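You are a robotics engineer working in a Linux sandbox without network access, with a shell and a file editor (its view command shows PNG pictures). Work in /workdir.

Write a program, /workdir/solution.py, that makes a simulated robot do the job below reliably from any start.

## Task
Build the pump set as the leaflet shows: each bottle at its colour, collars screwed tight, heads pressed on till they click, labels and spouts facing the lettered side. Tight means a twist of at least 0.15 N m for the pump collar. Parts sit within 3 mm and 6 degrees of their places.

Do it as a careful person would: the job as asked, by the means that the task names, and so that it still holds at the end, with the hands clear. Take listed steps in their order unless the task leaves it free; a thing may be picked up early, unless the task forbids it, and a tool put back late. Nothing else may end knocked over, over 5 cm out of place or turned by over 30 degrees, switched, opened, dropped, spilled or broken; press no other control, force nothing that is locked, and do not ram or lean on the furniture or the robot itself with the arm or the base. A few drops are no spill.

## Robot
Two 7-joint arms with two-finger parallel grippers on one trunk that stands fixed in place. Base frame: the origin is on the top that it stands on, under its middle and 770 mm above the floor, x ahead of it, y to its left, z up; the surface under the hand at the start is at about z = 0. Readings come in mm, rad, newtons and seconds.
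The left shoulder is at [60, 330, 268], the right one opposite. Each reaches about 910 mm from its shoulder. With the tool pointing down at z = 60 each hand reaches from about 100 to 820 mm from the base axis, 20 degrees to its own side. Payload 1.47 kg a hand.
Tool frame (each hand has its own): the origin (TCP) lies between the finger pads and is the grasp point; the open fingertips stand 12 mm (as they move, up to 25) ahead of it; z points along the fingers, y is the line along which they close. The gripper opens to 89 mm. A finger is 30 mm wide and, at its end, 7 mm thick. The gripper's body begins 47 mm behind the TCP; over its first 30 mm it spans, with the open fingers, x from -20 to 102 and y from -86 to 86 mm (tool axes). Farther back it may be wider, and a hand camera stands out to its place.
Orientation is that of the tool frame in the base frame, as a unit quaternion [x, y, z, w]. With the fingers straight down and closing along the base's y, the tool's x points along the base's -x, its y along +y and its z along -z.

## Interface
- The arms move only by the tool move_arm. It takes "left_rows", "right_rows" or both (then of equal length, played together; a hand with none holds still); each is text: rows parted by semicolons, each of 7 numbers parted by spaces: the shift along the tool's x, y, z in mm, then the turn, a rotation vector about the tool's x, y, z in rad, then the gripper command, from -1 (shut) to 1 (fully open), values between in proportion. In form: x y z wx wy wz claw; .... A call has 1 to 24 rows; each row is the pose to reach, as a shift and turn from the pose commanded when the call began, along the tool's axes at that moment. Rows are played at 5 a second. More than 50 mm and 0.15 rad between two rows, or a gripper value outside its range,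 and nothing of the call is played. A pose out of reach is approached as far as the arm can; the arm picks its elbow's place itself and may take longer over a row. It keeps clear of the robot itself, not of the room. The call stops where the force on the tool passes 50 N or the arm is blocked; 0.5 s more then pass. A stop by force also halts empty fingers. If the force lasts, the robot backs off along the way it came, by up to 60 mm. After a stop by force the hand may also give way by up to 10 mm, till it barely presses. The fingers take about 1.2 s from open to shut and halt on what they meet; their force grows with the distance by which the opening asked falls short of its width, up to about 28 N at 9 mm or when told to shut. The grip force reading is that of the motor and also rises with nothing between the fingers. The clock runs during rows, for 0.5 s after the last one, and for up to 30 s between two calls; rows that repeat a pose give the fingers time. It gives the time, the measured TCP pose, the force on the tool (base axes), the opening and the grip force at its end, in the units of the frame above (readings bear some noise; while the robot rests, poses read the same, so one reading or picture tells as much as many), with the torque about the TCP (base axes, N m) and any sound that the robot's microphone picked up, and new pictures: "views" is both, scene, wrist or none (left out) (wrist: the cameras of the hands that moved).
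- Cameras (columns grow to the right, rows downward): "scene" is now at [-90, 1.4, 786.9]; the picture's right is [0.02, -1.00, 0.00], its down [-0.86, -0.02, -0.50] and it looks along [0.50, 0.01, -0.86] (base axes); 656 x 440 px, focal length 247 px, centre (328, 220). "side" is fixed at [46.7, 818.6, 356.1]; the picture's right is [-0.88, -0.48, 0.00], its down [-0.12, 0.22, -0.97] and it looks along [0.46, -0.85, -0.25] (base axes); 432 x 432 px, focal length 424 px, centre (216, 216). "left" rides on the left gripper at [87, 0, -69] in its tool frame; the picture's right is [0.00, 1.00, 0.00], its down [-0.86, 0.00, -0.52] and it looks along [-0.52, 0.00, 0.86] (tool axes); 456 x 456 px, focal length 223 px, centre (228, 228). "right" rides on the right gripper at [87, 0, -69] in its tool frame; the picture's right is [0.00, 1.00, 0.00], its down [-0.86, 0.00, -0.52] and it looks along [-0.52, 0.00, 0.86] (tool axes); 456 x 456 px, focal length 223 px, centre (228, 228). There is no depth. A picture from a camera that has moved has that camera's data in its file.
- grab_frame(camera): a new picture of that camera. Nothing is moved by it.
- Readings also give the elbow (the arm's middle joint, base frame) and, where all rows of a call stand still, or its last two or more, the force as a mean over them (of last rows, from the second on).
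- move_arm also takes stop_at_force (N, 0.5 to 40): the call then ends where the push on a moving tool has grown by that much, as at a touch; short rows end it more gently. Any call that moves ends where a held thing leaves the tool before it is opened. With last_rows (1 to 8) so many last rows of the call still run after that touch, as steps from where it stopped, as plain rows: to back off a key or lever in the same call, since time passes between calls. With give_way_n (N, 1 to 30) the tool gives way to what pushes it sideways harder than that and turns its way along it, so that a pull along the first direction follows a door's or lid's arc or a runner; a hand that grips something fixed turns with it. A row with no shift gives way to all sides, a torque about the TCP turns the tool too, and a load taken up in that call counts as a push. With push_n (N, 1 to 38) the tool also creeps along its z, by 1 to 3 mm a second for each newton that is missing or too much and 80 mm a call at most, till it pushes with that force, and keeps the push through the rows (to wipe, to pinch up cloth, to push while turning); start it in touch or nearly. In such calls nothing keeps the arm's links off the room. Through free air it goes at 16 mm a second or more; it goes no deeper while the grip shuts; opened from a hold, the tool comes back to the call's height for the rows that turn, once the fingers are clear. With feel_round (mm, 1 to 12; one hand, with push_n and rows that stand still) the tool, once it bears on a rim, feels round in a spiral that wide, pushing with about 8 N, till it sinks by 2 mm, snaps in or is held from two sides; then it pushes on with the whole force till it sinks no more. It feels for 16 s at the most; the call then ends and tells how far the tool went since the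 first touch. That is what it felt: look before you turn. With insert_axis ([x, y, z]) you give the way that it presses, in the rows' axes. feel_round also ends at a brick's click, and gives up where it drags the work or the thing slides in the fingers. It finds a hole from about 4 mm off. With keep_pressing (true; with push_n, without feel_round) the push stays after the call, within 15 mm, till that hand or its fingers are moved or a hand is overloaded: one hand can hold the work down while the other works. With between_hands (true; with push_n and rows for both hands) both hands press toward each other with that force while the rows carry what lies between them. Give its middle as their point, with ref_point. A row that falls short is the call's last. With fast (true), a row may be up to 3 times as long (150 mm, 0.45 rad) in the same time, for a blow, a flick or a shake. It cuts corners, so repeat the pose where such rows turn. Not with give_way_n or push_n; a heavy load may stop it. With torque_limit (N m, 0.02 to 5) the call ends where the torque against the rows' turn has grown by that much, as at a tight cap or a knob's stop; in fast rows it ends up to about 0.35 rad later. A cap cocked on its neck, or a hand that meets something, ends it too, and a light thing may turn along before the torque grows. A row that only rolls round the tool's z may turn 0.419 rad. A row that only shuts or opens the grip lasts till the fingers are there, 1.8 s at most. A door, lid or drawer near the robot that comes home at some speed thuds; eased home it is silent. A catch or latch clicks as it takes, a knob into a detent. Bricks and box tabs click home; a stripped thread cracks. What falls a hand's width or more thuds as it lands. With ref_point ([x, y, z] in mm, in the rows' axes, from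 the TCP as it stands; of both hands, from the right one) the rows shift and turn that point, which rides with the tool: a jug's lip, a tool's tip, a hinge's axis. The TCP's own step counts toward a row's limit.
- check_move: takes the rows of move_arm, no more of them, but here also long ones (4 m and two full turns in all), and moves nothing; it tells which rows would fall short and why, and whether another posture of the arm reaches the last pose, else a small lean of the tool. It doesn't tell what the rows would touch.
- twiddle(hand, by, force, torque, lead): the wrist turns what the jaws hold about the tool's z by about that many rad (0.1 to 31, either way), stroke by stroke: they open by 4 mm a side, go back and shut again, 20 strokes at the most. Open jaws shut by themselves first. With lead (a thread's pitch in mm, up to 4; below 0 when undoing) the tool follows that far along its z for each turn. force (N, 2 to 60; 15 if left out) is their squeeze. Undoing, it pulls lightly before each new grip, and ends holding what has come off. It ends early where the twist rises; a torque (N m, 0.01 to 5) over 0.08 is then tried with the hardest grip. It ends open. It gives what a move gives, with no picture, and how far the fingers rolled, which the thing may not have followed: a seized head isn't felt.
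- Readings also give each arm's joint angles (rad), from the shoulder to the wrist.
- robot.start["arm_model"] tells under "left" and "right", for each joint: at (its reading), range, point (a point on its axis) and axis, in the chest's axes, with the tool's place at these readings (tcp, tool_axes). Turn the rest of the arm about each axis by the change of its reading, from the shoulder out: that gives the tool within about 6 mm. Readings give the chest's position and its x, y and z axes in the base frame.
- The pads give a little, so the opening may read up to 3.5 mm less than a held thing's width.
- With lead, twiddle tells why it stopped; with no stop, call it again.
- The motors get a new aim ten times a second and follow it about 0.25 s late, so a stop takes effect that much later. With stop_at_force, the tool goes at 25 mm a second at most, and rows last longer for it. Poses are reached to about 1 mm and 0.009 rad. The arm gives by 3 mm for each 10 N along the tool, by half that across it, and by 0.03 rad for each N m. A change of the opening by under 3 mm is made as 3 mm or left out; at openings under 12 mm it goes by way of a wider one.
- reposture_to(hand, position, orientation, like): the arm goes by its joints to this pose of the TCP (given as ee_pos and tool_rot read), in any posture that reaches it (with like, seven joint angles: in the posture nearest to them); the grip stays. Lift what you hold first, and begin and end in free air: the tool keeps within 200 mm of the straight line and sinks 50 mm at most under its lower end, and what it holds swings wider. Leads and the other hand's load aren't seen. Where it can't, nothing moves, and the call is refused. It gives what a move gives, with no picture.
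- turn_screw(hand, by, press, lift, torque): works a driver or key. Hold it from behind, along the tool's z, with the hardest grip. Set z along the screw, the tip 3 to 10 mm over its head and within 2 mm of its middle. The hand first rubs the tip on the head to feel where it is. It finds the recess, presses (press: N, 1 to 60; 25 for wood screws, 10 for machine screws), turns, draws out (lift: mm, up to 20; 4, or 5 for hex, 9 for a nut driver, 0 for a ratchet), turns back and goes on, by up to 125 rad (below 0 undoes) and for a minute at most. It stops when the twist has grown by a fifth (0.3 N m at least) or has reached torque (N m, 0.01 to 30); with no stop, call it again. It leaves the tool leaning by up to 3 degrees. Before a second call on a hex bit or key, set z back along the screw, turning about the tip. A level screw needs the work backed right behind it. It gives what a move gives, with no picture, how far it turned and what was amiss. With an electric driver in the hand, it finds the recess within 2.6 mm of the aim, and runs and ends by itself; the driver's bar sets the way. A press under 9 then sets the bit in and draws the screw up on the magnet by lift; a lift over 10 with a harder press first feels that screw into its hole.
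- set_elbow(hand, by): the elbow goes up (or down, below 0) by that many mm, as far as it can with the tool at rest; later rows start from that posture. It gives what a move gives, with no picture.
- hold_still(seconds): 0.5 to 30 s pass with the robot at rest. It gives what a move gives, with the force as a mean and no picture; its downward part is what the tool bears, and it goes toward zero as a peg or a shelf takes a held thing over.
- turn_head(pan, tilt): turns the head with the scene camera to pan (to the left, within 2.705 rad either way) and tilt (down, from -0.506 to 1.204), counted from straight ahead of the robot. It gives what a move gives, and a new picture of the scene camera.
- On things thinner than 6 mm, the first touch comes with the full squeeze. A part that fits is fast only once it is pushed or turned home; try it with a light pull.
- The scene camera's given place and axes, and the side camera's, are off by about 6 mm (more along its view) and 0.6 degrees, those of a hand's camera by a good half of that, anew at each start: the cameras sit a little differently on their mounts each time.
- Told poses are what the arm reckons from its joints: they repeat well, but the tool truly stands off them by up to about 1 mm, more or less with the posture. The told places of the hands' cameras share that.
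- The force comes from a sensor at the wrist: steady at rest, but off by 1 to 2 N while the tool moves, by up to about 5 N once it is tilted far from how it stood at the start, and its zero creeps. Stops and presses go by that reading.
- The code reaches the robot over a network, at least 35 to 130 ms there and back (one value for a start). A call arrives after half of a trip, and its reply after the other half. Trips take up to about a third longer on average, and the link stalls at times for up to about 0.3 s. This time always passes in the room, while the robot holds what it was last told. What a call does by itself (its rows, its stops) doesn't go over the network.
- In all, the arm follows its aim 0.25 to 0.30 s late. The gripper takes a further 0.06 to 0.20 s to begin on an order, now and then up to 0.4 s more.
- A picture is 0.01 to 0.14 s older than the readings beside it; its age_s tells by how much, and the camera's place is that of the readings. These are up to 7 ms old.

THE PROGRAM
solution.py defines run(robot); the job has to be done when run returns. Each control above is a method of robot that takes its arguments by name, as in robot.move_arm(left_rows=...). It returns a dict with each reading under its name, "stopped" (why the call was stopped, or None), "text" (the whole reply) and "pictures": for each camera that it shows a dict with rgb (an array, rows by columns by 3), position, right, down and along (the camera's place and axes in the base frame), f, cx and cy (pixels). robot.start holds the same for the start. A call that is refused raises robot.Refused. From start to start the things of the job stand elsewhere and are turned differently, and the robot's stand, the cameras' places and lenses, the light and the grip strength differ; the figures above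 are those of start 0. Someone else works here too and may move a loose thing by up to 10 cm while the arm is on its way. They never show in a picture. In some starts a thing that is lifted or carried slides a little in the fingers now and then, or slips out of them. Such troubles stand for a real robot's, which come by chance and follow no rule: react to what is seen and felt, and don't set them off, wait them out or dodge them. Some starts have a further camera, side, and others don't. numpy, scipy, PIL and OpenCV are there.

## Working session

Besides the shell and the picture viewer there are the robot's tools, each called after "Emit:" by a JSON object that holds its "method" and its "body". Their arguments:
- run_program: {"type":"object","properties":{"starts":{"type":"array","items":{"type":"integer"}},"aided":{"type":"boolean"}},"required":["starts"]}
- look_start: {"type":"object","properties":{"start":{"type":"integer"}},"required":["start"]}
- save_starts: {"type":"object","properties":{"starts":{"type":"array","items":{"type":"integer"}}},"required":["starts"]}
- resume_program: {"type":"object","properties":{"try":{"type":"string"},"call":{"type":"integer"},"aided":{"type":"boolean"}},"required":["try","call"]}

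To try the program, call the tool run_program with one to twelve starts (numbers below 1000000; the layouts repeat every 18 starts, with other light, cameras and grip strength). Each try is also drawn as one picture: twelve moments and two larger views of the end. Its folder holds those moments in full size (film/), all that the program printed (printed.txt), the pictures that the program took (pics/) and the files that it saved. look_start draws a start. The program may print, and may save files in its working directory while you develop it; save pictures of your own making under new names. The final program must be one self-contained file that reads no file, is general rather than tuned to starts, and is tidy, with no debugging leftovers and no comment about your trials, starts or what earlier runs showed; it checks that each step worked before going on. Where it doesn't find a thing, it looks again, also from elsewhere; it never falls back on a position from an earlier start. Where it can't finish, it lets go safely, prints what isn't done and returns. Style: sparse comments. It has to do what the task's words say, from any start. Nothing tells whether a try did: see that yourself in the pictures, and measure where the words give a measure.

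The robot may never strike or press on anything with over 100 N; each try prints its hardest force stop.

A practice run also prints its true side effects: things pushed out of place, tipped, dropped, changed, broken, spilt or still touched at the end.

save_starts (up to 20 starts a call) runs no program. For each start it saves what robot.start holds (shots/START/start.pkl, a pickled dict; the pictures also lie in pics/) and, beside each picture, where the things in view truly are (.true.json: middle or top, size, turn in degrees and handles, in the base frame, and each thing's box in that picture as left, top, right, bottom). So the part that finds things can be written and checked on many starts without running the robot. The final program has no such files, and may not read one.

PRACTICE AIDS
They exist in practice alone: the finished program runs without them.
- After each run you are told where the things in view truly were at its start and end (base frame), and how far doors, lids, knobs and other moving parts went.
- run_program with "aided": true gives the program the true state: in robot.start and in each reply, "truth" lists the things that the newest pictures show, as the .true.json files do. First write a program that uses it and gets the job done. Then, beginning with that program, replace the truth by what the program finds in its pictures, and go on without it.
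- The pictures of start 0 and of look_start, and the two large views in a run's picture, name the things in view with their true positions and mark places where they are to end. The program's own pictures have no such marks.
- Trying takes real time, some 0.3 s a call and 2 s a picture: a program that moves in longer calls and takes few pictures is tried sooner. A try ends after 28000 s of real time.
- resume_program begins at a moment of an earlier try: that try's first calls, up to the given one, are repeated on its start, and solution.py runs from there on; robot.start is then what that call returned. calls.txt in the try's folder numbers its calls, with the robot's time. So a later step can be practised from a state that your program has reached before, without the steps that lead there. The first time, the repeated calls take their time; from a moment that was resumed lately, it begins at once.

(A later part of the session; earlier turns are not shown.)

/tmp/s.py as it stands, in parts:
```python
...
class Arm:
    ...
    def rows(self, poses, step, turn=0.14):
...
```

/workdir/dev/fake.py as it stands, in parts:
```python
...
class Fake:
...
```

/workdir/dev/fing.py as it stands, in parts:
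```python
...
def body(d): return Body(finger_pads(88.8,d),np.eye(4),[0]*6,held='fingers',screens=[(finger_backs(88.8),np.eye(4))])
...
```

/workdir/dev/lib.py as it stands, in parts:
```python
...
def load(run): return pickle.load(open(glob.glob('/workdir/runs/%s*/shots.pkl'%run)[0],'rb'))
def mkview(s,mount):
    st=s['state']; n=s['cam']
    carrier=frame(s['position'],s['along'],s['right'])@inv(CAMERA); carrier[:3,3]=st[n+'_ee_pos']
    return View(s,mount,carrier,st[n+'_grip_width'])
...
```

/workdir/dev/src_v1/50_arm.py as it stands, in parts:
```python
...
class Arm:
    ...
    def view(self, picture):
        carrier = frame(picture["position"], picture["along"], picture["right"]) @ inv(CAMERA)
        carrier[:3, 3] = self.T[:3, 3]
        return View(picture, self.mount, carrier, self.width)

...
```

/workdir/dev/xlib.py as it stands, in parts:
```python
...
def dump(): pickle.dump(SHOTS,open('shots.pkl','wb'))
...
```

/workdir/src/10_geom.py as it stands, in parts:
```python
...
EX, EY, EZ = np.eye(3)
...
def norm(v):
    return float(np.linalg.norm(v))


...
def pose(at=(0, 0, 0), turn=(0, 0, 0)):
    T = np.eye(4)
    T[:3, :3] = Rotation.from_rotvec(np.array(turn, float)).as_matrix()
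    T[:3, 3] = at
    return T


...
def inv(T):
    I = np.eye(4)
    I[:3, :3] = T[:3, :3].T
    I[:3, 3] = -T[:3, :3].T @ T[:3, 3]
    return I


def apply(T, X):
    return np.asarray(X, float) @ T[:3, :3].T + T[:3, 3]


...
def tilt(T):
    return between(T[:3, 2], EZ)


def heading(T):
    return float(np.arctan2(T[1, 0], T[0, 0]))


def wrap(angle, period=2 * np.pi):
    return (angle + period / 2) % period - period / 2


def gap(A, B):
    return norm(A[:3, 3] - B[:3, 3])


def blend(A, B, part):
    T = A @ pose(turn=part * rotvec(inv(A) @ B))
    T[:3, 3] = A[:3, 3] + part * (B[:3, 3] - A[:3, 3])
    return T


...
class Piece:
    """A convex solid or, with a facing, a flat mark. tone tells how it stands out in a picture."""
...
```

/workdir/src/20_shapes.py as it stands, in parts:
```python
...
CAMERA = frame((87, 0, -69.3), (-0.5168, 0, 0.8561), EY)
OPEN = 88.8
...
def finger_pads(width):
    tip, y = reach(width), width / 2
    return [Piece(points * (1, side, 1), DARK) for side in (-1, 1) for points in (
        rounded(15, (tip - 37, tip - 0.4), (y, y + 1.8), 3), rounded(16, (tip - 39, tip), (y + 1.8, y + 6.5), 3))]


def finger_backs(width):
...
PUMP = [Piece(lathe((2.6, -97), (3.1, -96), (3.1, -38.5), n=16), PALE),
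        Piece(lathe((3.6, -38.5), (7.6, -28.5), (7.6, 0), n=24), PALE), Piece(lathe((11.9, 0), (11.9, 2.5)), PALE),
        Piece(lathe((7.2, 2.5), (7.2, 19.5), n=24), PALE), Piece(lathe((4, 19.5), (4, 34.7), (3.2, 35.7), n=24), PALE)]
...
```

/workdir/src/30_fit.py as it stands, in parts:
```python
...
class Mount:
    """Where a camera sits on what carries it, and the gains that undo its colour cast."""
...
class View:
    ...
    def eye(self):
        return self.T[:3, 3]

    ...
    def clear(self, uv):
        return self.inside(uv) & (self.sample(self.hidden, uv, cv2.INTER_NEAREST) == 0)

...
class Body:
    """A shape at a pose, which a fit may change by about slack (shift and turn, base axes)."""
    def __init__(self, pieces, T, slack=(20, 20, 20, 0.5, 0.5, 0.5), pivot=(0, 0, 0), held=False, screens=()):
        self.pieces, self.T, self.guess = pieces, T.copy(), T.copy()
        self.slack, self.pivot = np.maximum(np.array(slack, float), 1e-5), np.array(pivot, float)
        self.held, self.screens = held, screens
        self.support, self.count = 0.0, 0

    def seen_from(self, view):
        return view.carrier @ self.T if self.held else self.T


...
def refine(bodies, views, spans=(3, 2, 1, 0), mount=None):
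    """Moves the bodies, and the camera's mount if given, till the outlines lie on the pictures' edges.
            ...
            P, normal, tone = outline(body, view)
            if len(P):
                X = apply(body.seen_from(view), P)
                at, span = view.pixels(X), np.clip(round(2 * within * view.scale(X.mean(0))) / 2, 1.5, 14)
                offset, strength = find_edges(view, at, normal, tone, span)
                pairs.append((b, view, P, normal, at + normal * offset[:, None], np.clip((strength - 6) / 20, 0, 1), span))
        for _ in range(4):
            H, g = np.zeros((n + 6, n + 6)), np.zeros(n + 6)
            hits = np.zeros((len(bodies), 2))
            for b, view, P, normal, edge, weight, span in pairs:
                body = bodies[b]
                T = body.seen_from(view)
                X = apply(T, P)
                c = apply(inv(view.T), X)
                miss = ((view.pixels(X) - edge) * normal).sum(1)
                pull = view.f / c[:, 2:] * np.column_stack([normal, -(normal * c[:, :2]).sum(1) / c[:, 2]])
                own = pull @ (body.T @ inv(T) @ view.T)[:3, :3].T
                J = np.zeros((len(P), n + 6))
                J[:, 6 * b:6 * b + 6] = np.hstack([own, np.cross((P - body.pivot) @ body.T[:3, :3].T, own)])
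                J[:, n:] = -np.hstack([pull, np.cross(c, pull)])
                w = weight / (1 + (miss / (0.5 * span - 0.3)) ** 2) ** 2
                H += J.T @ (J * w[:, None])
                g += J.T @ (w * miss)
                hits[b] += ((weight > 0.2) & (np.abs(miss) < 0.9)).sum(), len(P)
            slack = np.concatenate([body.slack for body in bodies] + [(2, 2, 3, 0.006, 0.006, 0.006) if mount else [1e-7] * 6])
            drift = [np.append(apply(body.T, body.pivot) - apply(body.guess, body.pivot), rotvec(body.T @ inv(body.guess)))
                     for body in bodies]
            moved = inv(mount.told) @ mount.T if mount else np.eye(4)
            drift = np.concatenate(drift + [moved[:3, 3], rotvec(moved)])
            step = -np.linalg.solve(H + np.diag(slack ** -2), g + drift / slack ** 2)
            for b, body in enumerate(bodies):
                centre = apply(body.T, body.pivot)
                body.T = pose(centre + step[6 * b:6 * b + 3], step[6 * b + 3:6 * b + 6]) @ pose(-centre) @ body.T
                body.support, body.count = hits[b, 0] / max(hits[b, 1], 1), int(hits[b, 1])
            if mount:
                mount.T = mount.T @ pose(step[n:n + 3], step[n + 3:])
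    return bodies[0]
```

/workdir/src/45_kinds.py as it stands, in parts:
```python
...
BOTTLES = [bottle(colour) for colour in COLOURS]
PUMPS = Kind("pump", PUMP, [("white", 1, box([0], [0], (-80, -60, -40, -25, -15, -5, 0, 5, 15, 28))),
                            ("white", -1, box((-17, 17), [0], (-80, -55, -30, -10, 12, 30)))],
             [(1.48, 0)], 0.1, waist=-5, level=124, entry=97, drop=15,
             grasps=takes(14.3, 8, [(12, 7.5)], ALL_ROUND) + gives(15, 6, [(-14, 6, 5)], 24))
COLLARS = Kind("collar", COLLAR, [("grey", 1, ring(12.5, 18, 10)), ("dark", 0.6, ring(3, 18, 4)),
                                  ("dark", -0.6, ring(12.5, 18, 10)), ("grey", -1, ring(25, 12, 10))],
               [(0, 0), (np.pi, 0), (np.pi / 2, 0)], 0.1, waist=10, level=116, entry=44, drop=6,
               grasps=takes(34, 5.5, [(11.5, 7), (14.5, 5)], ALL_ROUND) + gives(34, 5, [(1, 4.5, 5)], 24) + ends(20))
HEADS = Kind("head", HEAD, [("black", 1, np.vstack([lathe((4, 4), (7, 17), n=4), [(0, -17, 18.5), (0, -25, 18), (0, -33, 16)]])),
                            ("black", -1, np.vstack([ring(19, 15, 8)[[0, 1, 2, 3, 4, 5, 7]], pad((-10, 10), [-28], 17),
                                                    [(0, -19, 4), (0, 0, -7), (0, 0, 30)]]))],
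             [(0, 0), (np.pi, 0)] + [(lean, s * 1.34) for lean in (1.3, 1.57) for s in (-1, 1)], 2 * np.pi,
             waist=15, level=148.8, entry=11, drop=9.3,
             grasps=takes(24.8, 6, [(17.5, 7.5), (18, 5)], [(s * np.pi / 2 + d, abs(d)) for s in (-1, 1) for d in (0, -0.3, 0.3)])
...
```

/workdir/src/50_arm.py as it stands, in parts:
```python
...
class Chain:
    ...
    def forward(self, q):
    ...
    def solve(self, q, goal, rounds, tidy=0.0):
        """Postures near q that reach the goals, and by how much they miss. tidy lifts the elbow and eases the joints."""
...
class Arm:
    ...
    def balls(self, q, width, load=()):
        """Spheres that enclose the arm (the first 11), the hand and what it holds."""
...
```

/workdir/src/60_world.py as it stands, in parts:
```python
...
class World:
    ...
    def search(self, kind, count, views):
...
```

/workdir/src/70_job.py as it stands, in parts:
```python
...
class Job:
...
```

```bash
cd /workdir/dev; cat > c1.py <<'EOF'
from fake import *
import re
out=pickle.load(open('../runs/020_start1/clear.pkl','rb'))
r=Fake(); j=Job(r); A={a.name:a for a in j.arms}
for a in j.arms: print(a.name,a.rest.round(2),a.chain.points.round(0).tolist(),a.chain.axes.round(2).tolist(), a.chain.at.round(2))
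res=[]
for o in out:
    m=re.search(r'row (\d+): ([^;]*); short by ([\d.]+)',o['text'])
    a=A[o['arm']]
    if not m: print(o['arm'],round(o['yaw'],1),o['z'],o['bearing'],o['text'][:80]); continue
    i=int(m[1])-1; short=float(m[3])
    if i<2 : continue
    T=blend(o['goals'][i],o['goals'][i-1],short/gap(o['goals'][i],o['goals'][i-1]))
    q=o['q'][None]; last=a.chain.forward(q)[2][0]
    for G in o['goals'][:i]+[T]:
        for p in np.linspace(0.1,1,10): q,miss=a.chain.solve(q,blend(last,G,p)[None],3)
        last=G
    a.state[a.other.name+'_grip_width']=OPEN
    room=a.room(q,[],36,o['other'])
    print(o['arm'][0],'yaw %4.0f z %3d b %3d'%(np.degrees(o['yaw']),o['z'],o['bearing']),'r %3.0f'%norm(T[:2,3]-a.other.chain.points[0,:2]),m[2][8:],'room %.0f %.0f'%(room[0],a.room(q,[],36,o['other'],aloft=True)[0] if o['z']>200 else 0))
    res.append(dict(o,q=q[0],why=m[2],T=T))
pickle.dump(res,open('clear_res.pkl','wb'))
EOF
export OMP_NUM_THREADS=1 OPENBLAS_NUM_THREADS=1; python3 c1.py | cut -c1-400 | awk 'NR<3{print;next}{printf "%s%s", $0, (NR%2? "   |   ":"\n")}' | sed 's/would meet the other arm/OTHER/g'
```

```text
left [-0.89 -0.91  0.    2.35  0.    1.7   0.16] [[60.0, 330.0, 268.0], [60.0, 330.0, 268.0], [8.0, 422.0, 541.0], [47.0, 392.0, 559.0], [316.0, 169.0, 600.0], [316.0, 169.0, 600.0], [373.0, 119.0, 503.0]] [[0.0, 0.0, -1.0], [0.87, 0.49, 0.0], [0.18, -0.31, -0.93], [0.64, 0.75, -0.13], [-0.75, 0.66, 0.1], [0.66, 0.75, 0.0], [-0.0, -0.0, 1.0]] [ 1.06 -0.37 -0.38  2.02 -0.13  1.47 -2.42]
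right [-0.89 -0.91  0.    2.35  0.    1.7   0.16] [[60.0, -330.0, 268.0], [60.0, -330.0, 268.0], [26.0, -497.0, 506.0], [69.0, -476.0, 527.0], [351.0, -269.0, 552.0], [351.0, -269.0, 552.0], [408.0, -218.0, 455.0]] [[0.0, 0.0, 1.0], [-0.98, 0.2, 0.0], [-0.12, -0.57, 0.81], [-0.56, 0.71, 0.42], [0.74, 0.66, -0.13], [-0.66, 0.75, -0.0], [0.0, -0.0, -1.0]] [ 1.37 -0.62 -0.81  2.18 -0.44  1.44 -2.41]
l yaw    0 z  30 b  20 r 175 OTHER room 60 0   |   l yaw    0 z  30 b  50 r 183 OTHER room 60 0
l yaw    0 z  30 b  80 r 198 OTHER room 60 0   |   l yaw    0 z 130 b  20 r 184 OTHER room 55 0
l yaw    0 z 130 b  50 r 183 OTHER room 60 0   |   l yaw    0 z 130 b  80 r 211 OTHER room 60 0
l yaw    0 z 230 b  20 r 164 OTHER room 50 31   |   l yaw    0 z 230 b  50 r 194 OTHER room 60 31
l yaw    0 z 230 b  80 r 216 OTHER room 53 31   |   l yaw    0 z 330 b  20 r 125 OTHER room 37 37
l yaw    0 z 330 b  50 r 169 OTHER room 60 53   |   l yaw    0 z 330 b  80 r 212 OTHER room 50 35
l yaw   90 z  30 b  20 r 173 OTHER room 54 0   |   l yaw   90 z  30 b  50 r 183 OTHER room 60 0
l yaw   90 z  30 b  80 r 198 OTHER room 60 0   |   l yaw   90 z 130 b  20 r 178 OTHER room 51 0
l yaw   90 z 130 b  50 r 187 OTHER room 60 0   |   l yaw   90 z 130 b  80 r 202 OTHER room 60 0
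l yaw   90 z 230 b  20 r 198 OTHER room 60 31   |   l yaw   90 z 230 b  50 r 192 OTHER room 60 31
l yaw   90 z 230 b  80 r 223 OTHER room 60 31   |   l yaw   90 z 330 b  20 r 135 OTHER room 45 29
l yaw   90 z 330 b  50 r 175 OTHER room 60 48   |   l yaw   90 z 330 b  80 r 189 at its end (1 is at the shoulder) room 36 23
l yaw  180 z  30 b  20 r 172 OTHER room 21 0   |   l yaw  180 z  30 b  50 r 183 OTHER room 60 0
l yaw  180 z 130 b  20 r 211 OTHER room 46 0   |   l yaw  180 z 130 b  50 r 186 OTHER room 60 0
l yaw  180 z 130 b  80 r 203 OTHER room 60 0   |   l yaw  180 z 230 b  20 r 219 OTHER room 59 31
l yaw  180 z 230 b  50 r 220 OTHER room 60 31   |   l yaw  180 z 230 b  80 r 219 OTHER room 56 31
l yaw  180 z 330 b  20 r 126 OTHER room 39 7   |   l yaw  180 z 330 b  50 r 175 OTHER room 60 16
l yaw  180 z 330 b  80 r 233 OTHER room 60 32   |   l yaw  -90 z  30 b  20 r 172 OTHER room 53 0
l yaw  -90 z  30 b  50 r 183 OTHER room 56 0   |   l yaw  -90 z  30 b  80 r 198 OTHER room 39 0
l yaw  -90 z 130 b  20 r 179 OTHER room 52 0   |   l yaw  -90 z 130 b  50 r 189 OTHER room 48 0
l yaw  -90 z 130 b  80 r 203 OTHER room 32 0   |   l yaw  -90 z 230 b  20 r 198 OTHER room 60 31
l yaw  -90 z 230 b  50 r 198 OTHER room 60 31   |   l yaw  -90 z 230 b  80 r 268 OTHER room 60 31
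l yaw  -90 z 330 b  20 r 135 OTHER room 45 29   |   l yaw  -90 z 330 b  50 r 175 OTHER room 60 48
l yaw  -90 z 330 b  80 r 213 OTHER room 51 22   |   r yaw    0 z  30 b  20 r 175 OTHER room 60 0
r yaw    0 z  30 b  50 r 183 OTHER room 60 0   |   r yaw    0 z  30 b  80 r 198 OTHER room 60 0
r yaw    0 z 130 b  20 r 183 OTHER room 54 0   |   r yaw    0 z 130 b  50 r 183 OTHER room 60 0
r yaw    0 z 130 b  80 r 209 OTHER room 60 0   |   r yaw    0 z 230 b  20 r 164 OTHER room 50 31
r yaw    0 z 230 b  50 r 194 OTHER room 60 31   |   r yaw    0 z 230 b  80 r 216 OTHER room 54 31
r yaw    0 z 330 b  20 r 125 OTHER room 38 38   |   r yaw    0 z 330 b  50 r 169 OTHER room 60 53
r yaw    0 z 330 b  80 r 212 OTHER room 51 35   |   r yaw   90 z  30 b  20 r 175 OTHER room 56 0
r yaw   90 z  30 b  50 r 183 OTHER room 56 0   |   r yaw   90 z  30 b  80 r 198 OTHER room 39 0
r yaw   90 z 130 b  20 r 178 OTHER room 51 0   |   r yaw   90 z 130 b  50 r 187 OTHER room 47 0
r yaw   90 z 130 b  80 r 202 OTHER room 31 0   |   r yaw   90 z 230 b  20 r 198 OTHER room 60 31
r yaw   90 z 230 b  50 r 198 OTHER room 60 31   |   r yaw   90 z 230 b  80 r 267 OTHER room 60 31
r yaw   90 z 330 b  20 r 135 OTHER room 45 30   |   r yaw   90 z 330 b  50 r 174 OTHER room 60 47
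r yaw   90 z 330 b  80 r 212 OTHER room 51 22   |   r yaw  180 z  30 b  20 r 175 OTHER room 24 0
r yaw  180 z  30 b  50 r 183 OTHER room 60 0   |   r yaw  180 z 130 b  20 r 209 OTHER room 44 0
r yaw  180 z 130 b  50 r 186 OTHER room 60 0   |   r yaw  180 z 130 b  80 r 202 OTHER room 60 0
r yaw  180 z 230 b  20 r 218 OTHER room 58 31   |   r yaw  180 z 230 b  50 r 220 OTHER room 60 31
r yaw  180 z 230 b  80 r 219 OTHER room 57 31   |   r yaw  180 z 330 b  20 r 125 OTHER room 38 6
r yaw  180 z 330 b  50 r 175 OTHER room 60 16   |   r yaw  180 z 330 b  80 r 231 OTHER room 60 30
r yaw  -90 z  30 b  20 r 172 OTHER room 53 0   |   r yaw  -90 z  30 b  50 r 183 OTHER room 60 0
r yaw  -90 z  30 b  80 r 198 OTHER room 60 0   |   r yaw  -90 z 130 b  20 r 176 OTHER room 49 0
r yaw  -90 z 130 b  50 r 187 OTHER room 60 0   |   r yaw  -90 z 130 b  80 r 202 OTHER room 60 0
r yaw  -90 z 230 b  20 r 198 OTHER room 60 31   |   r yaw  -90 z 230 b  50 r 191 OTHER room 60 31
r yaw  -90 z 230 b  80 r 223 OTHER room 60 31   |   r yaw  -90 z 330 b  20 r 135 OTHER room 45 30
r yaw  -90 z 330 b  50 r 174 OTHER room 60 47   |   r yaw  -90 z 330 b  80 r 189 at its end (1 is at the shoulder) room 36 24
```

```bash
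cd /workdir/dev; cat > c2.py <<'EOF'
from fake import *
res=[o for o in pickle.load(open('clear_res.pkl','rb')) if 'other' in o['why'] and o['arm']=='left']
r=Fake(); j=Job(r); A={a.name:a for a in j.arms}
for o in res:
    a=A[o['arm']]; c,rad=a.balls(o['q'][None],36); c=c[0]
    off=c-a.other.chain.points[0]; off[:,2]=np.maximum(off[:,2],0)
    d=np.linalg.norm(off,axis=1)-np.interp(c[:,2],(130,220),(48,62))-rad
    th,sz=a.other.balls(o['other'][None],OPEN); ap=np.linalg.norm(c[:,None]-th[0],axis=2)-rad[:,None]-sz
    i,k=np.unravel_index(ap.argmin(),ap.shape)
    pts,ax,_=a.other.chain.forward(o['other'][None])
    row=[]
    for s in (-40,40):
        b=pts[0,1]+s*ax[0,1]; row.append((np.linalg.norm(c-b,axis=1)-rad).min())
    print('yaw %4.0f z %3d b %3d'%(np.degrees(o['yaw']),o['z'],o['bearing']),'foot %3.0f (%2d)'%(d.min(),d.argmin()),'apart %3.0f (%2d,%2d)'%(ap.min(),i,k),np.round(row))
print(ax[0,1])
EOF
export OMP_NUM_THREADS=1 OPENBLAS_NUM_THREADS=1; python3 c2.py | awk '{printf "%s%s", $0, (NR%2? "   |   ":"\n")}'
```

```text
yaw    0 z  30 b  20 foot  60 (13) apart  84 ( 8, 0) [172.  95.]   |   yaw    0 z  30 b  50 foot  76 (19) apart  99 ( 8, 0) [193. 122.]
yaw    0 z  30 b  80 foot  76 (21) apart 101 ( 9, 0) [200. 145.]   |   yaw    0 z 130 b  20 foot  55 (13) apart  83 ( 9, 0) [160.  86.]
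yaw    0 z 130 b  50 foot  66 (19) apart  73 ( 9, 0) [168.  89.]   |   yaw    0 z 130 b  80 foot  80 (21) apart  69 (10, 0) [185. 123.]
yaw    0 z 230 b  20 foot  50 (13) apart  51 (13, 0) [148.  79.]   |   yaw    0 z 230 b  50 foot  75 (21) apart  60 (13, 0) [176.  97.]
yaw    0 z 230 b  80 foot  81 (21) apart  49 (19, 1) [176. 113.]   |   yaw    0 z 330 b  20 foot  50 (22) apart  37 ( 9, 6) [145.  83.]
yaw    0 z 330 b  50 foot  81 (22) apart  53 (13, 1) [181. 105.]   |   yaw    0 z 330 b  80 foot 114 (21) apart  35 (13, 2) [204. 150.]
yaw   90 z  30 b  20 foot  54 (16) apart  83 ( 8, 0) [171.  94.]   |   yaw   90 z  30 b  50 foot  77 (13) apart  99 ( 8, 0) [193. 122.]
yaw   90 z  30 b  80 foot  81 (13) apart  98 ( 9, 0) [201. 145.]   |   yaw   90 z 130 b  20 foot  51 (16) apart  78 ( 9, 0) [158.  83.]
yaw   90 z 130 b  50 foot  67 (13) apart  77 (10, 0) [173.  95.]   |   yaw   90 z 130 b  80 foot  70 (13) apart  61 (10, 0) [169. 109.]
yaw   90 z 230 b  20 foot  66 (16) apart  86 (16, 0) [167.  90.]   |   yaw   90 z 230 b  50 foot  81 (16) apart  63 (14, 0) [180. 108.]
yaw   90 z 230 b  80 foot 102 (13) apart  53 (13, 0) [196. 136.]   |   yaw   90 z 330 b  20 foot  45 (17) apart  29 (16, 0) [143.  74.]
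yaw   90 z 330 b  50 foot  89 (17) apart  48 (16, 1) [188. 116.]   |   yaw  180 z  30 b  20 foot  21 (11) apart  83 ( 8, 0) [171.  94.]
yaw  180 z  30 b  50 foot  70 (11) apart 101 ( 8, 0) [193. 122.]   |   yaw  180 z 130 b  20 foot  46 (11) apart  98 (11, 0) [155.  83.]
yaw  180 z 130 b  50 foot  60 (11) apart  74 (11, 0) [163.  92.]   |   yaw  180 z 130 b  80 foot  72 (16) apart  62 (10, 0) [177. 115.]
yaw  180 z 230 b  20 foot  59 (11) apart  64 (11, 0) [160.  84.]   |   yaw  180 z 230 b  50 foot  95 (11) apart  59 (11, 0) [191. 122.]
yaw  180 z 230 b  80 foot  84 (16) apart  51 (14, 1) [179. 116.]   |   yaw  180 z 330 b  20 foot  51 (17) apart   7 (11, 0) [146.  84.]
yaw  180 z 330 b  50 foot  86 (17) apart  16 (11, 1) [187. 111.]   |   yaw  180 z 330 b  80 foot 132 (16) apart  32 (11, 2) [222. 169.]
yaw  -90 z  30 b  20 foot  53 (21) apart  84 ( 8, 0) [171.  94.]   |   yaw  -90 z  30 b  50 foot  56 (11) apart 101 ( 8, 0) [193. 123.]
yaw  -90 z  30 b  80 foot  39 (11) apart 101 ( 9, 0) [190. 145.]   |   yaw  -90 z 130 b  20 foot  52 (21) apart  80 ( 9, 0) [159.  84.]
yaw  -90 z 130 b  50 foot  48 (11) apart  78 (10, 0) [157.  86.]   |   yaw  -90 z 130 b  80 foot  32 (11) apart  61 (11, 0) [138.  78.]
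yaw  -90 z 230 b  20 foot  66 (21) apart  85 (11,17) [167.  90.]   |   yaw  -90 z 230 b  50 foot  62 (11) apart  69 (19, 0) [162.  88.]
yaw  -90 z 230 b  80 foot 100 (11) apart  61 (11, 0) [195. 132.]   |   yaw  -90 z 330 b  20 foot  45 (22) apart  29 (21, 0) [143.  74.]
yaw  -90 z 330 b  50 foot  89 (22) apart  48 (21, 1) [188. 116.]   |   yaw  -90 z 330 b  80 foot 105 (11) apart  22 (11, 1) [192. 148.]
[0.76179564 0.64781741 0.        ]   |   
```

```bash
cd /workdir; python3 - <<'EOF'
import re,glob
for f in sorted(glob.glob('runs/01[79]_*/log.txt')):
    sups=[];last='';rows=[]
    for l in open(f):
        if l.startswith('  #'): sups=[]; last=l.split()[0]
        m=re.match(r'    \(sup ([\d.]+) n (\d+)',l)
        if m: sups.append((float(m[1]),int(m[2])))
        if l.startswith(' load'):
            k=l.split()[1]
            if len(sups)>1: print(f[5:16],last,k,sups[0],'best',max(sups[2::2]),re.search(r'slid (\[.*?\] \[.*?\])',l)[1],re.search(r'err (\[.*?\])',l)[1] if 'err' in l else '')
            else: rows.append('%s%.2f/%d'%(k[0] if k!='pump' else 'd',*sups[0]))
    print(f[5:16],' '.join(rows))
EOF
```

```text
017_start0/ t0.86/216 t0.84/215 p0.88/217 p0.91/215 o0.83/145 o0.92/143 o0.92/143
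017_start1/ #134 pump (0.56, 77) best (0.68, 78) [ 0.3 -0.2  0.5] [-0.4  0.5  0. ] [-0.4  0.2 -0.2]
017_start1/ t0.83/244 t0.84/245 p0.82/245 p0.81/247 o0.83/256 o0.75/256 d0.67/78 d0.65/79 d0.62/81 d0.66/80 d0.68/82 c0.92/164 c0.93/164 c0.90/166 c0.92/166 c0.98/166 c0.99/166 h0.61/76 h0.68/76 h0.96/81 h0.95/81 h0.98/63 h1.00/64 h0.97/65 h0.98/65 h0.97/65 h0.97/65 h0.62/76 h0.80/76
017_start5/ t0.83/237 t0.84/239 p0.85/237 p0.89/236 o0.88/254 o0.91/254 d0.82/80 d0.76/82 d0.69/81 d0.68/81 d0.73/81 d0.68/82 c0.98/171 c0.99/171 c0.97/158 c0.98/159 c0.97/159 c0.96/159 h0.94/81 h0.91/81 h0.95/85 h0.94/84 h0.99/78 h0.97/77
019_start0/ #125 orange (0.58, 133) best (0.84, 182) [ 0.6 -4.9  0.1] [-7.2 -1.2  0.1] [ 3.2 -1.3 -1.3]
019_start0/ #139 orange (0.3, 241) best (0.81, 237) [ 1.3  4.7 -2.8] [ 3.5  1.  -0. ] [ 1.8 -0.   0.2]
019_start0/ #181 pump (0.47, 80) best (0.54, 84) [ 1.9 -3.8 -4.7] [ 4.4  1.6 -0. ] [-1.  -1.  -4.1]
019_start0/ #183 pump (0.46, 84) best (0.49, 84) [ 3.3 -7.5 -7.6] [ 4.   1.7 -0. ] [-5.7 -2.9 -6.6]
019_start0/ #185 pump (0.48, 84) best (0.43, 88) [ 3.3 -7.4 -7.8] [ 4.2  1.8 -0. ] [-5.1 -2.9 -7.3]
019_start0/ #192 pump (0.51, 84) best (0.57, 80) [ 1.8 -4.1 -6. ] [ 1.3  0.9 -0. ] [-0.6  4.5 -5.9]
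019_start0/ #194 pump (0.5, 80) best (0.6, 80) [ 1.9 -3.6 -5.5] [0.8 0.9 0. ] [-1.4  3.9 -5.6]
019_start0/ #440 head (0.43, 72) best (0.86, 73) [ 0.1 -0.2  0.4] [ 0.7 -7.  10.6] [-0.4  0.8 -0.6]
019_start0/ #455 head (0.45, 71) best (0.46, 67) [ 0.1 -2.8 -2.8] [-2.2 -0.4 -5.1] [ 0.6 -1.7 -1.6]
019_start0/ #457 head (0.42, 66) best (0.45, 65) [-0.4 -2.9 -2.9] [-2.6 -0.3 -4.8] [ 1.6 -1.1 -1. ]
019_start0/ t0.85/214 t0.81/214 p0.91/215 p0.85/214 o0.83/182 o0.74/236 d0.83/83 d0.78/82 d0.62/82 d0.67/83 c0.97/164 c0.99/163 c0.97/150 c0.97/150 c0.99/147 c0.97/148 c0.95/148 c0.94/149 h0.91/78 h0.96/77 h0.87/77 h0.97/78 h0.91/74
019_start13 #72 teal (0.6, 242) best (0.58, 242) [ 1.8 -0.3  1.1] [-0.1 -1.1 -0.2] [-0.1 -0.3 -0.9]
019_start13 #93 purple (0.5, 268) best (0.72, 273) [-1.   0.   2.3] [-0.1 -1.8 -0.4] [1.1 0.2 0.6]
019_start13 #141 pump (0.51, 82) best (0.54, 78) [-2.7  1.3  1.3] [-1.7 -4.2 -0. ] [-0.3  0.2  0.9]
019_start13 #143 pump (0.53, 78) best (0.51, 76) [-2.6  1.3  1.4] [-1.9 -4.4 -0. ] [0.1 0.1 1.5]
019_start13 #160 pump (0.43, 82) best (0.65, 82) [-1.2  1.1 -0.8] [-0.3 -0.5 -0. ] [ 0.   0.4 -0.6]
019_start13 #162 pump (0.49, 84) best (0.62, 86) [-1.5  0.8 -0.3] [ 0.2 -1.4 -0. ] [-0.   0.3  0.3]
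019_start13 #181 pump (0.49, 81) best (0.73, 81) [-0.8  0.1 -1.3] [-0.3  0.2  0. ] [-0.4  0.1 -1.1]
019_start13 #197 pump (0.47, 81) best (0.46, 89) [-1.1  0.  -1.2] [-0.5  0.1  0. ] [ 0.4  0.6 -1.1]
019_start13 #199 pump (0.49, 81) best (0.52, 85) [-4.8  2.   1.4] [0.6 2.1 0. ] [ 2.9 -5.   2.1]
019_start13 #201 pump (0.48, 86) best (0.57, 82) [-3.5  1.9  1.9] [-1.  -0.5 -0. ] [ 1.1 -1.7  1.5]
019_start13 t0.61/241 p0.67/273 o0.69/248 o0.66/249 d0.63/82 d0.63/81 d0.62/81 d0.65/81 d0.70/81 d0.67/84 d0.68/82 d0.69/81 d0.72/81 d0.72/82 d0.76/82 d0.75/81 d0.69/84 d0.68/82 d0.67/83 d0.66/82 d0.73/81 d0.77/81 d0.78/81 d0.75/81 d0.66/83 d0.69/84 d0.68/84 d0.69/84
019_start17 t0.82/254 t0.75/256 p0.75/240 p0.82/241
019_start2/ #91 purple (0.42, 254) best (0.91, 237) [-2.5  0.4 -6.6] [0.1 0.8 0.1] [0.8 0.2 0.6]
019_start2/ #153 pump (0.54, 83) best (0.67, 83) [ 1.8 -3.9 -6.1] [ 1.5  0.5 -0. ] [-2.2 -3.4 -4.8]
019_start2/ t0.84/266 t0.86/265 p0.85/235 o0.84/232 o0.81/231 d0.79/84 d0.61/83 d0.89/76 d0.79/77 d0.73/75 d0.74/77 c0.90/158 c0.97/157 c0.93/158 c0.93/158 c0.96/156 c0.90/156 c0.68/162 c0.70/164 c0.92/147 c0.90/147 h0.90/79 h0.95/80 h0.90/63 h0.62/63 h0.99/76 h0.97/75 h0.99/77 h0.97/77
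019_start4/ #172 pump (0.54, 85) best (0.64, 77) [3.1 2.8 2. ] [-3.5  4.3 -0. ] [-0.4 -0.2  2.8]
019_start4/ #439 head (0.59, 114) best (0.7, 116) [-3.5 -1.1 -1.4] [-4.1 -1.3 -1.3] [-0.8 -0.7 -0.5]
019_start4/ #453 head (0.53, 91) best (0.97, 88) [-0.9  0.7  0.2] [ 3.6  3.5 -7. ] [ 0.1  0.8 -1. ]
019_start4/ t0.76/264 t0.85/264 p0.63/266 p0.77/266 o0.71/263 o0.75/263 d0.80/83 d0.67/83 d0.78/86 d0.74/87 d0.64/83 d0.62/77 c0.90/170 c0.92/170 c0.86/173 c0.87/171 c0.85/170 c0.91/170 h0.74/80 h0.73/79 h0.96/84 h0.96/83 h0.65/116 h0.94/89
019_start9/ #423 head (0.59, 27) best (0.94, 36) [ 1.2 -1.2  7.9] [-3.8 -5.4 -0.7] [2.3 5.8 6.5]
019_start9/ #433 head (0.12, 66) best (0.79, 73) [-0.1  1.6 -7.8] [ 5.4 -1.1 -4.4] [-1.1 -0.5 -0.5]
019_start9/ t0.79/243 t0.83/244 p0.87/243 p0.83/243 o0.72/169 o0.78/170 o0.81/247 o0.86/247 d0.74/78 d0.67/79 d0.94/77 d0.74/78 d0.78/80 d0.77/82 c0.99/163 c0.99/163 c0.91/155 c0.89/155 c0.95/149 c0.93/151 h0.99/76 h0.99/77 h0.75/28 h0.90/29 h0.97/76 h0.96/76 h0.62/26 h0.78/72 h0.81/72 h0.78/72
```

```bash
cd /workdir/dev; cat show.py; cat > p1.py <<'EOF'
from lib import *
import re
ims=[]
for run in ['019_start0','019_start13','019_start2','019_start4','019_start9','017_start1']:
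    S=load(run); last=None; n=0
    L=open(glob.glob('/workdir/runs/%s/log.txt'%run)[0]).read().split('\n')
    idx=[]
    for l in L:
        m=re.match(r'  #(\d+) shot (\d+)',l)
        if m: last=int(m[2])
        if l.startswith(' load pump'): idx.append(last)
    for i in idx[1:6:2]:
        im=S[i]['rgb'][130:330,188:268]
        ims.append(cv2.resize(im,None,fx=2.2,fy=2.2,interpolation=cv2.INTER_CUBIC))
rows=[np.hstack(ims[i:i+9]) for i in (0,9)]
cv2.imwrite('/workdir/pics/p1.png',np.vstack(rows)[...,::-1])
EOF
python3 p1.py
```

```text
import pickle,sys,numpy as np,cv2
from PIL import Image
def sheet(ims,cols,out,scale=1.5,labels=None):
    ims=[cv2.resize(i,None,fx=scale,fy=scale,interpolation=cv2.INTER_CUBIC) for i in ims]
    H=max(i.shape[0] for i in ims); W=max(i.shape[1] for i in ims)
    rows=(len(ims)+cols-1)//cols
    S=np.zeros((rows*H,cols*W,3),np.uint8)
    for k,i in enumerate(ims):
        i=np.ascontiguousarray(i)
        if labels: cv2.putText(i,str(labels[k]),(3,16),0,0.55,(255,255,0),2)
        S[k//cols*H:k//cols*H+i.shape[0],k%cols*W:k%cols*W+i.shape[1]]=i
    Image.fromarray(S).save(out)
if __name__=='__main__':
    sh=pickle.load(open(sys.argv[1]+'/shots.pkl','rb'))
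    idx=[int(a) for a in sys.argv[2].split(',')] if len(sys.argv)>2 and sys.argv[2]!='all' else range(len(sh))
    sc=float(sys.argv[3]) if len(sys.argv)>3 else 1.5
    cols=int(sys.argv[4]) if len(sys.argv)>4 else 2
    sheet([sh[i]['rgb'] for i in idx],cols,'dev/a.png',sc,[f"{i} {sh[i].get('tag','')}" for i in idx])
```

View /workdir/pics/p1.png

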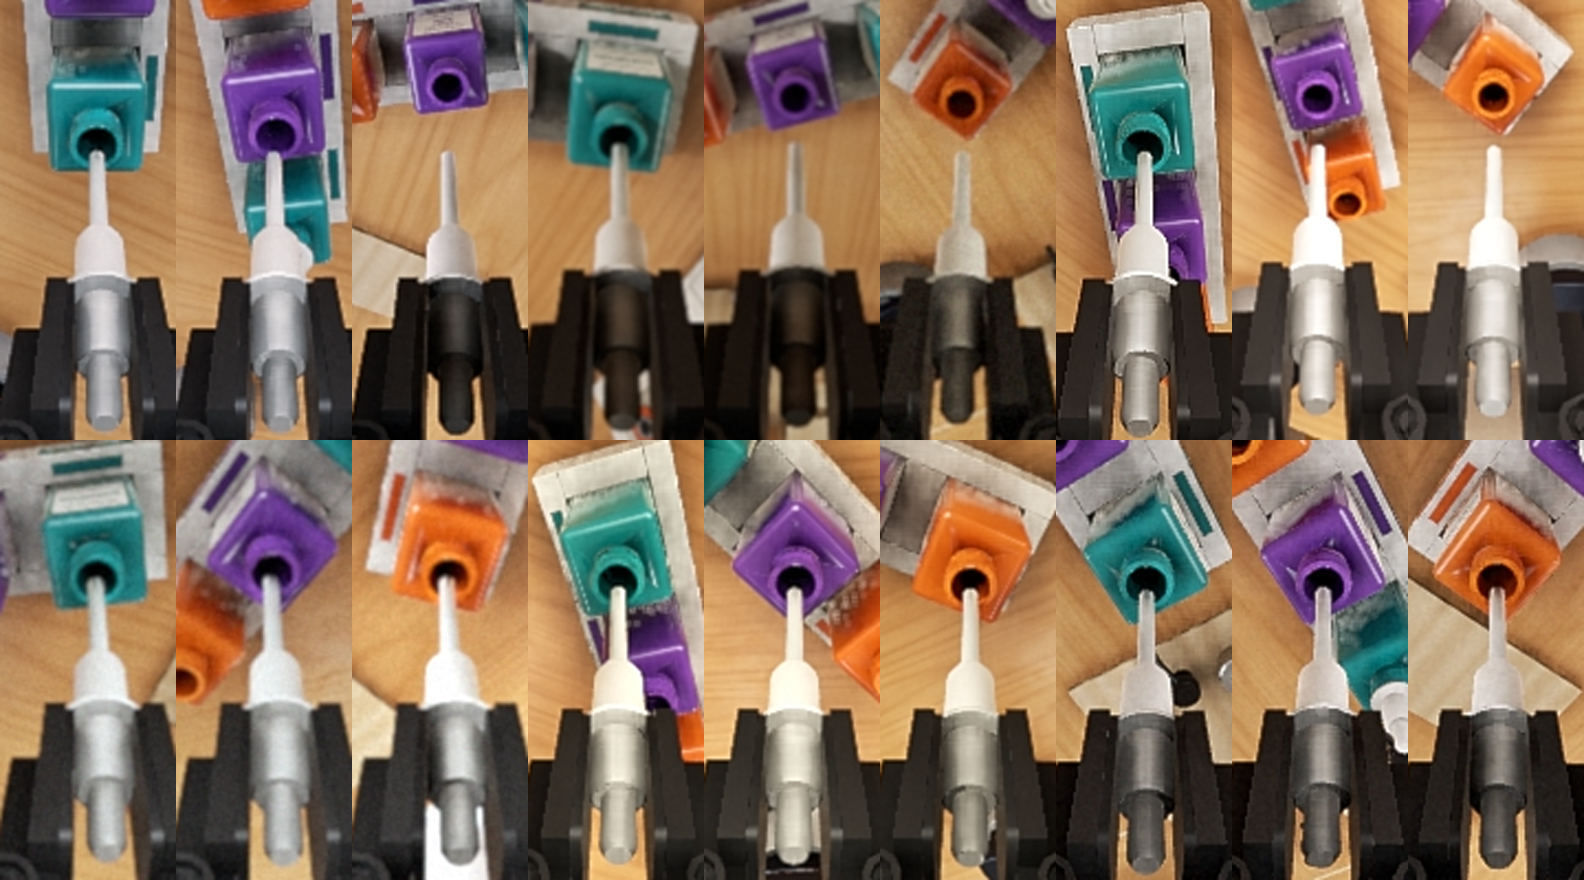

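```bash
cd /workdir/dev; cat > mkloads.py <<'EOF'
from lib import *
import re
KINDS={k.name:k for k in BOTTLES+[PUMPS,COLLARS,HEADS]}
cases=[]
for run in sorted(glob.glob('/workdir/runs/01[79]_*')):
    S=pickle.load(open(run+'/shots.pkl','rb')); SN=pickle.load(open(run+'/snaps.pkl','rb')); mounts={n:a['mount'] for n,a in SN[max(SN)]['arms'].items()}
    for l in open(run+'/log.txt'):
        m=re.match(r'  #(\d+) shot (\d+)',l)
        if m: last=int(m[2])
        m=re.match(r' load (.*) slid \[(.*?)\] \[(.*?)\] \[(.*?)\] err \[(.*?)\] yaw ([-\d.]+)/[-\d.]+ tilt ([-\d.]+)',l)
        if not m: continue
        kind=KINDS[m[1]]; t,r,c,e=[np.array(m[i].split(),float) for i in (2,3,4,5)]; s=S[last]; n=s['cam']; st=s['state']
        tool=pose(st[n+'_ee_pos'],Rotation.from_quat(st[n+'_tool_rot']).as_rotvec())
        mid=(kind.points.min(0)+kind.points.max(0))/2
        def d(g):
            T=tool@inv(g.T)@pose(t,np.radians(r))
            return norm(apply(T,mid)-c)+abs(np.degrees(wrap(heading(T)-np.radians(float(m[6])))))+abs(np.degrees(tilt(T))-float(m[7]))+abs(g.width-st[n+'_grip_width'])*.1
        gi=min(range(len(kind.grasps)),key=lambda i:d(kind.grasps[i])); g=kind.grasps[gi]
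        cases.append(dict(run=run.split('/')[-1],call=s['call'],shot={k:v for k,v in s.items() if k!='truth'},kind=kind.name,grasp=gi,T=inv(g.T)@pose(t,np.radians(r)),true=apply(inv(tool),c-e),mid=mid,mount=mounts[n],d=d(g)))
print(len(cases),np.percentile([c['d'] for c in cases],(50,90,100)))
pickle.dump(cases,open('loads.pkl','wb'))
EOF
export OMP_NUM_THREADS=1 OPENBLAS_NUM_THREADS=1; python3 mkloads.py
cd /workdir; python3 - <<'EOF'
s=open('src/30_fit.py').read()
s=s.replace("""        self.support, self.count = 0.0, 0
""","""        self.support, self.proof, self.count = 0.0, 0.0, 0
""")
s=s.replace("""            hits = np.zeros((len(bodies), 2))
""","""            hits = [[np.zeros((0, 7))] for _ in bodies]
""")
s=s.replace("""                hits[b] += ((weight > 0.2) & (np.abs(miss) < 0.9)).sum(), len(P)
""","""                hits[b].append(np.column_stack([(weight > 0.2) & (np.abs(miss) < 0.9), J[:, 6 * b:6 * b + 6]]))
""")
s=s.replace("""                body.support, body.count = hits[b, 0] / max(hits[b, 1], 1), int(hits[b, 1])
""","""                body.rate(*np.split(np.vstack(hits[b]), [1], axis=1))
""")
s=s.replace("""    def seen_from(self, view):
""","""    def rate(self, hit, J):
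        \"\"\"support is the share of outline points on edges; proof weighs each by how much it tells of the pose.\"\"\"
        leverage = (J @ np.linalg.inv(J.T @ J + np.diag((3 * self.slack) ** -2)) * J).sum(1)
        self.count = len(hit)
        self.support, self.proof = hit.sum() / max(len(hit), 1), leverage @ hit[:, 0] / max(leverage.sum(), 1e-9)

    def seen_from(self, view):
""")
open('src/30_fit.py','w').write(s)
EOF
cd dev; cat > l1.py <<'EOF'
from lib import *
KINDS={k.name:k for k in BOTTLES+[PUMPS,COLLARS,HEADS]}
cases=pickle.load(open('loads.pkl','rb'))
HELD={'pump':PUMP[:2]+[Piece(p.points) for p in PUMP[2:]]}
def cands(c,T0):
    kind=KINDS[c['kind']]; g=kind.grasps[c['grasp']]; m=Mount(CAMERA); m.T=c['mount']; view=mkview(c['shot'],m); w=view.width
    screens=[(finger_pads(w)+finger_backs(w),np.eye(4))]
    def fit(T,spans):
        return refine([Body(HELD.get(kind.name,kind.pieces),T,(0.7,0.2,1,0.006,0.03,0.04 if kind is HEADS else 0.006),g.pinch,True,screens)],[view],spans)
    pinch=apply(T0,g.pinch)
    slid=[pose(pinch+(x,0,z),turn*EY)@pose(-pinch)@T0 for x in(0,-5,5) for z in (0,6,-5) for turn in(0,-.15,.15)]
    return [fit(T0,(3,2,1,0))]+[fit(fit(T,(6,4,3)).T,(2,1,0)) for T in slid]
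if __name__=='__main__':
    rng=np.random.default_rng(int(sys.argv[1])); out=[]
    for i,c in enumerate(cases):
        if i%2!=int(sys.argv[1]): continue
        kind=KINDS[c['kind']]; g=kind.grasps[c['grasp']]
        ref=c['T'] if norm(apply(c['T'],c['mid'])-c['true'])<2.6 else inv(g.T)
        if norm(apply(ref,c['mid'])-c['true'])>3.5: continue
        pinch=apply(ref,g.pinch)
        for mode in (0,1):
            T0=ref if not mode else pose(pinch+(rng.normal(0,2.5),0,-rng.uniform(0,7)),rng.normal(0,.09)*EY)@pose(-pinch)@ref
            out.append(dict(i=i,mode=mode,kind=c['kind'],ref=ref,T0=T0,fits=[(b.T,b.support,b.proof,b.count) for b in cands(c,T0)]))
    pickle.dump(out,open('l1_%s.pkl'%sys.argv[1],'wb'))
EOF
time (python3 l1.py 0 & python3 l1.py 1; wait)
```

```text
226 [0.14894472 0.22380239 0.29539667]
real	3m48.577s
user	6m27.208s
sys	0m1.571s
```

```bash
cd /workdir/dev; cat > l2.py <<'EOF'
from lib import *
KINDS={k.name:k for k in BOTTLES+[PUMPS,COLLARS,HEADS]}
cases=pickle.load(open('loads.pkl','rb'))
out=pickle.load(open('l1_0.pkl','rb'))+pickle.load(open('l1_1.pkl','rb'))
def dist(kind,A,B,flat=False):
    X=np.array([[0,0,kind.points[:,2].min()],[0,0,kind.points[:,2].max()]]+([[0,-35,15]] if kind is HEADS else []))
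    d=apply(A,X)-apply(B,X)
    if flat: d=(d@B[:3,:3])[:1,:2]
    return np.linalg.norm(d,axis=1).max()
for o in out:
    k=KINDS[o['kind']]; o['f']=np.array([(s,p,n,dist(k,T,o['T0']),dist(k,T,o['ref'],True),dist(k,T,o['ref'])) for T,s,p,n in o['fits']])
def report(name,pick,show=False):
    line=name.ljust(26)
    for kk in('bottle','pump','collar','head'):
        for mode in(0,1):
            e=np.array([o['f'][pick(o['f']),4] for o in out if kk in o['kind'] and o['mode']==mode])
            line+=' %s%d %.1f/%.1f/%d'%(kk[0],mode,np.median(e),np.percentile(e,90),(e>(4 if kk=='pump' else 2.5)).sum())
    print(line)
print({kk:sum(kk in o['kind'] for o in out)//2 for kk in('bottle','pump','collar','head')})
report('first',lambda f:0)
report('old',lambda f:0 if f[0,0]>.6 else f[:,0].argmax())
for a in(0,.5,1):
  for pen in(0,.01,.02,.03):
    report('a%.1f pen%.2f'%(a,pen),lambda f:(a*f[:,1]+(1-a)*f[:,0]-pen*f[:,3]).argmax())
for th in(.7,.8):
  for mg in(0,.05,.1):
    def pick(f):
        m=(f[:,0]+f[:,1])/2
        if m[0]>th: return 0
        m=m-.01*f[:,3]; m[0]+=mg; return m.argmax()
    report('th%.1f mg%.2f'%(th,mg),pick)
EOF
python3 l2.py
```

```text
{'bottle': 57, 'pump': 73, 'collar': 42, 'head': 54}
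first                      b0 0.1/0.3/0 b1 2.0/9.4/24 p0 0.4/2.0/0 p1 5.1/15.3/42 c0 0.1/0.3/0 c1 2.2/3.6/16 h0 0.1/0.2/0 h1 1.6/4.9/18
old                        b0 0.1/0.3/1 b1 0.2/2.1/2 p0 0.4/2.0/1 p1 1.9/8.0/20 c0 0.1/0.3/0 c1 0.6/2.6/5 h0 0.1/0.3/0 h1 0.8/2.9/7
a0.0 pen0.00               b0 0.2/1.0/2 b1 0.2/1.1/3 p0 0.7/2.2/3 p1 0.9/2.5/4 c0 0.3/0.7/0 c1 0.4/1.1/0 h0 0.5/1.7/1 h1 0.7/2.1/3
a0.0 pen0.01               b0 0.2/0.8/2 b1 0.2/1.6/4 p0 0.7/2.2/2 p1 0.9/2.7/5 c0 0.1/0.5/0 c1 0.4/1.2/0 h0 0.3/1.4/1 h1 0.7/2.0/2
a0.0 pen0.02               b0 0.2/0.6/2 b1 0.2/1.7/4 p0 0.5/2.2/2 p1 1.3/9.6/14 c0 0.1/0.4/0 c1 0.4/1.2/0 h0 0.3/0.8/1 h1 0.7/2.2/3
a0.0 pen0.03               b0 0.2/0.6/2 b1 0.2/1.8/5 p0 0.5/2.2/2 p1 1.7/12.6/21 c0 0.1/0.2/0 c1 0.4/1.3/0 h0 0.2/0.5/0 h1 0.9/2.2/3
a0.5 pen0.00               b0 0.2/1.0/2 b1 0.2/1.1/3 p0 0.6/2.2/4 p1 0.7/2.5/5 c0 0.5/0.9/0 c1 0.4/1.1/0 h0 0.6/1.9/2 h1 0.7/2.0/2
a0.5 pen0.01               b0 0.2/0.6/2 b1 0.2/1.7/4 p0 0.6/2.2/3 p1 0.9/2.5/5 c0 0.1/0.6/0 c1 0.4/1.2/0 h0 0.3/1.5/1 h1 0.8/2.1/3
a0.5 pen0.02               b0 0.2/0.6/2 b1 0.2/1.7/4 p0 0.5/2.2/2 p1 1.0/6.5/11 c0 0.1/0.4/0 c1 0.5/1.2/0 h0 0.3/0.8/0 h1 0.7/1.9/2
a0.5 pen0.03               b0 0.2/0.6/2 b1 0.2/1.5/3 p0 0.5/2.2/2 p1 1.8/12.6/21 c0 0.1/0.4/0 c1 0.5/1.3/0 h0 0.2/0.5/0 h1 0.8/2.2/2
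a1.0 pen0.00               b0 0.2/0.7/2 b1 0.2/1.1/3 p0 0.6/2.2/4 p1 0.9/2.5/5 c0 0.5/0.9/0 c1 0.4/1.1/0 h0 0.6/2.0/2 h1 0.7/1.9/2
a1.0 pen0.01               b0 0.2/0.6/2 b1 0.2/1.7/4 p0 0.6/2.2/3 p1 0.9/2.5/6 c0 0.1/0.6/0 c1 0.5/1.2/0 h0 0.4/1.6/1 h1 0.7/2.0/3
a1.0 pen0.02               b0 0.2/0.6/2 b1 0.2/1.5/3 p0 0.6/2.2/3 p1 1.0/6.5/11 c0 0.1/0.5/0 c1 0.5/1.2/0 h0 0.3/0.8/1 h1 0.8/2.1/4
a1.0 pen0.03               b0 0.2/0.7/2 b1 0.2/1.5/3 p0 0.5/2.2/2 p1 1.2/12.9/16 c0 0.1/0.4/0 c1 0.5/1.3/0 h0 0.2/0.5/0 h1 0.8/2.0/2
th0.7 mg0.00               b0 0.1/0.5/2 b1 0.2/1.7/3 p0 0.4/2.0/2 p1 1.0/3.5/7 c0 0.1/0.3/0 c1 0.5/2.2/2 h0 0.1/0.4/1 h1 0.9/2.1/3
th0.7 mg0.05               b0 0.1/0.5/2 b1 0.2/1.7/3 p0 0.4/2.0/2 p1 1.0/3.5/7 c0 0.1/0.3/0 c1 0.5/2.2/2 h0 0.1/0.3/0 h1 0.9/2.2/4
th0.7 mg0.10               b0 0.1/0.4/2 b1 0.2/1.3/3 p0 0.4/2.0/2 p1 1.0/4.6/8 c0 0.1/0.3/0 c1 0.5/2.2/2 h0 0.1/0.2/0 h1 0.9/2.3/4
th0.8 mg0.00               b0 0.1/0.6/2 b1 0.2/1.7/4 p0 0.4/2.0/3 p1 0.9/2.5/5 c0 0.1/0.3/0 c1 0.5/1.9/2 h0 0.2/0.5/1 h1 0.8/2.1/3
th0.8 mg0.05               b0 0.1/0.6/2 b1 0.2/1.7/4 p0 0.4/2.0/2 p1 0.9/2.5/5 c0 0.1/0.3/0 c1 0.5/1.9/2 h0 0.1/0.4/0 h1 0.8/2.2/4
th0.8 mg0.10               b0 0.1/0.4/2 b1 0.2/1.3/3 p0 0.4/2.0/2 p1 0.9/2.7/6 c0 0.1/0.3/0 c1 0.5/1.9/2 h0 0.1/0.2/0 h1 0.9/2.3/4
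```

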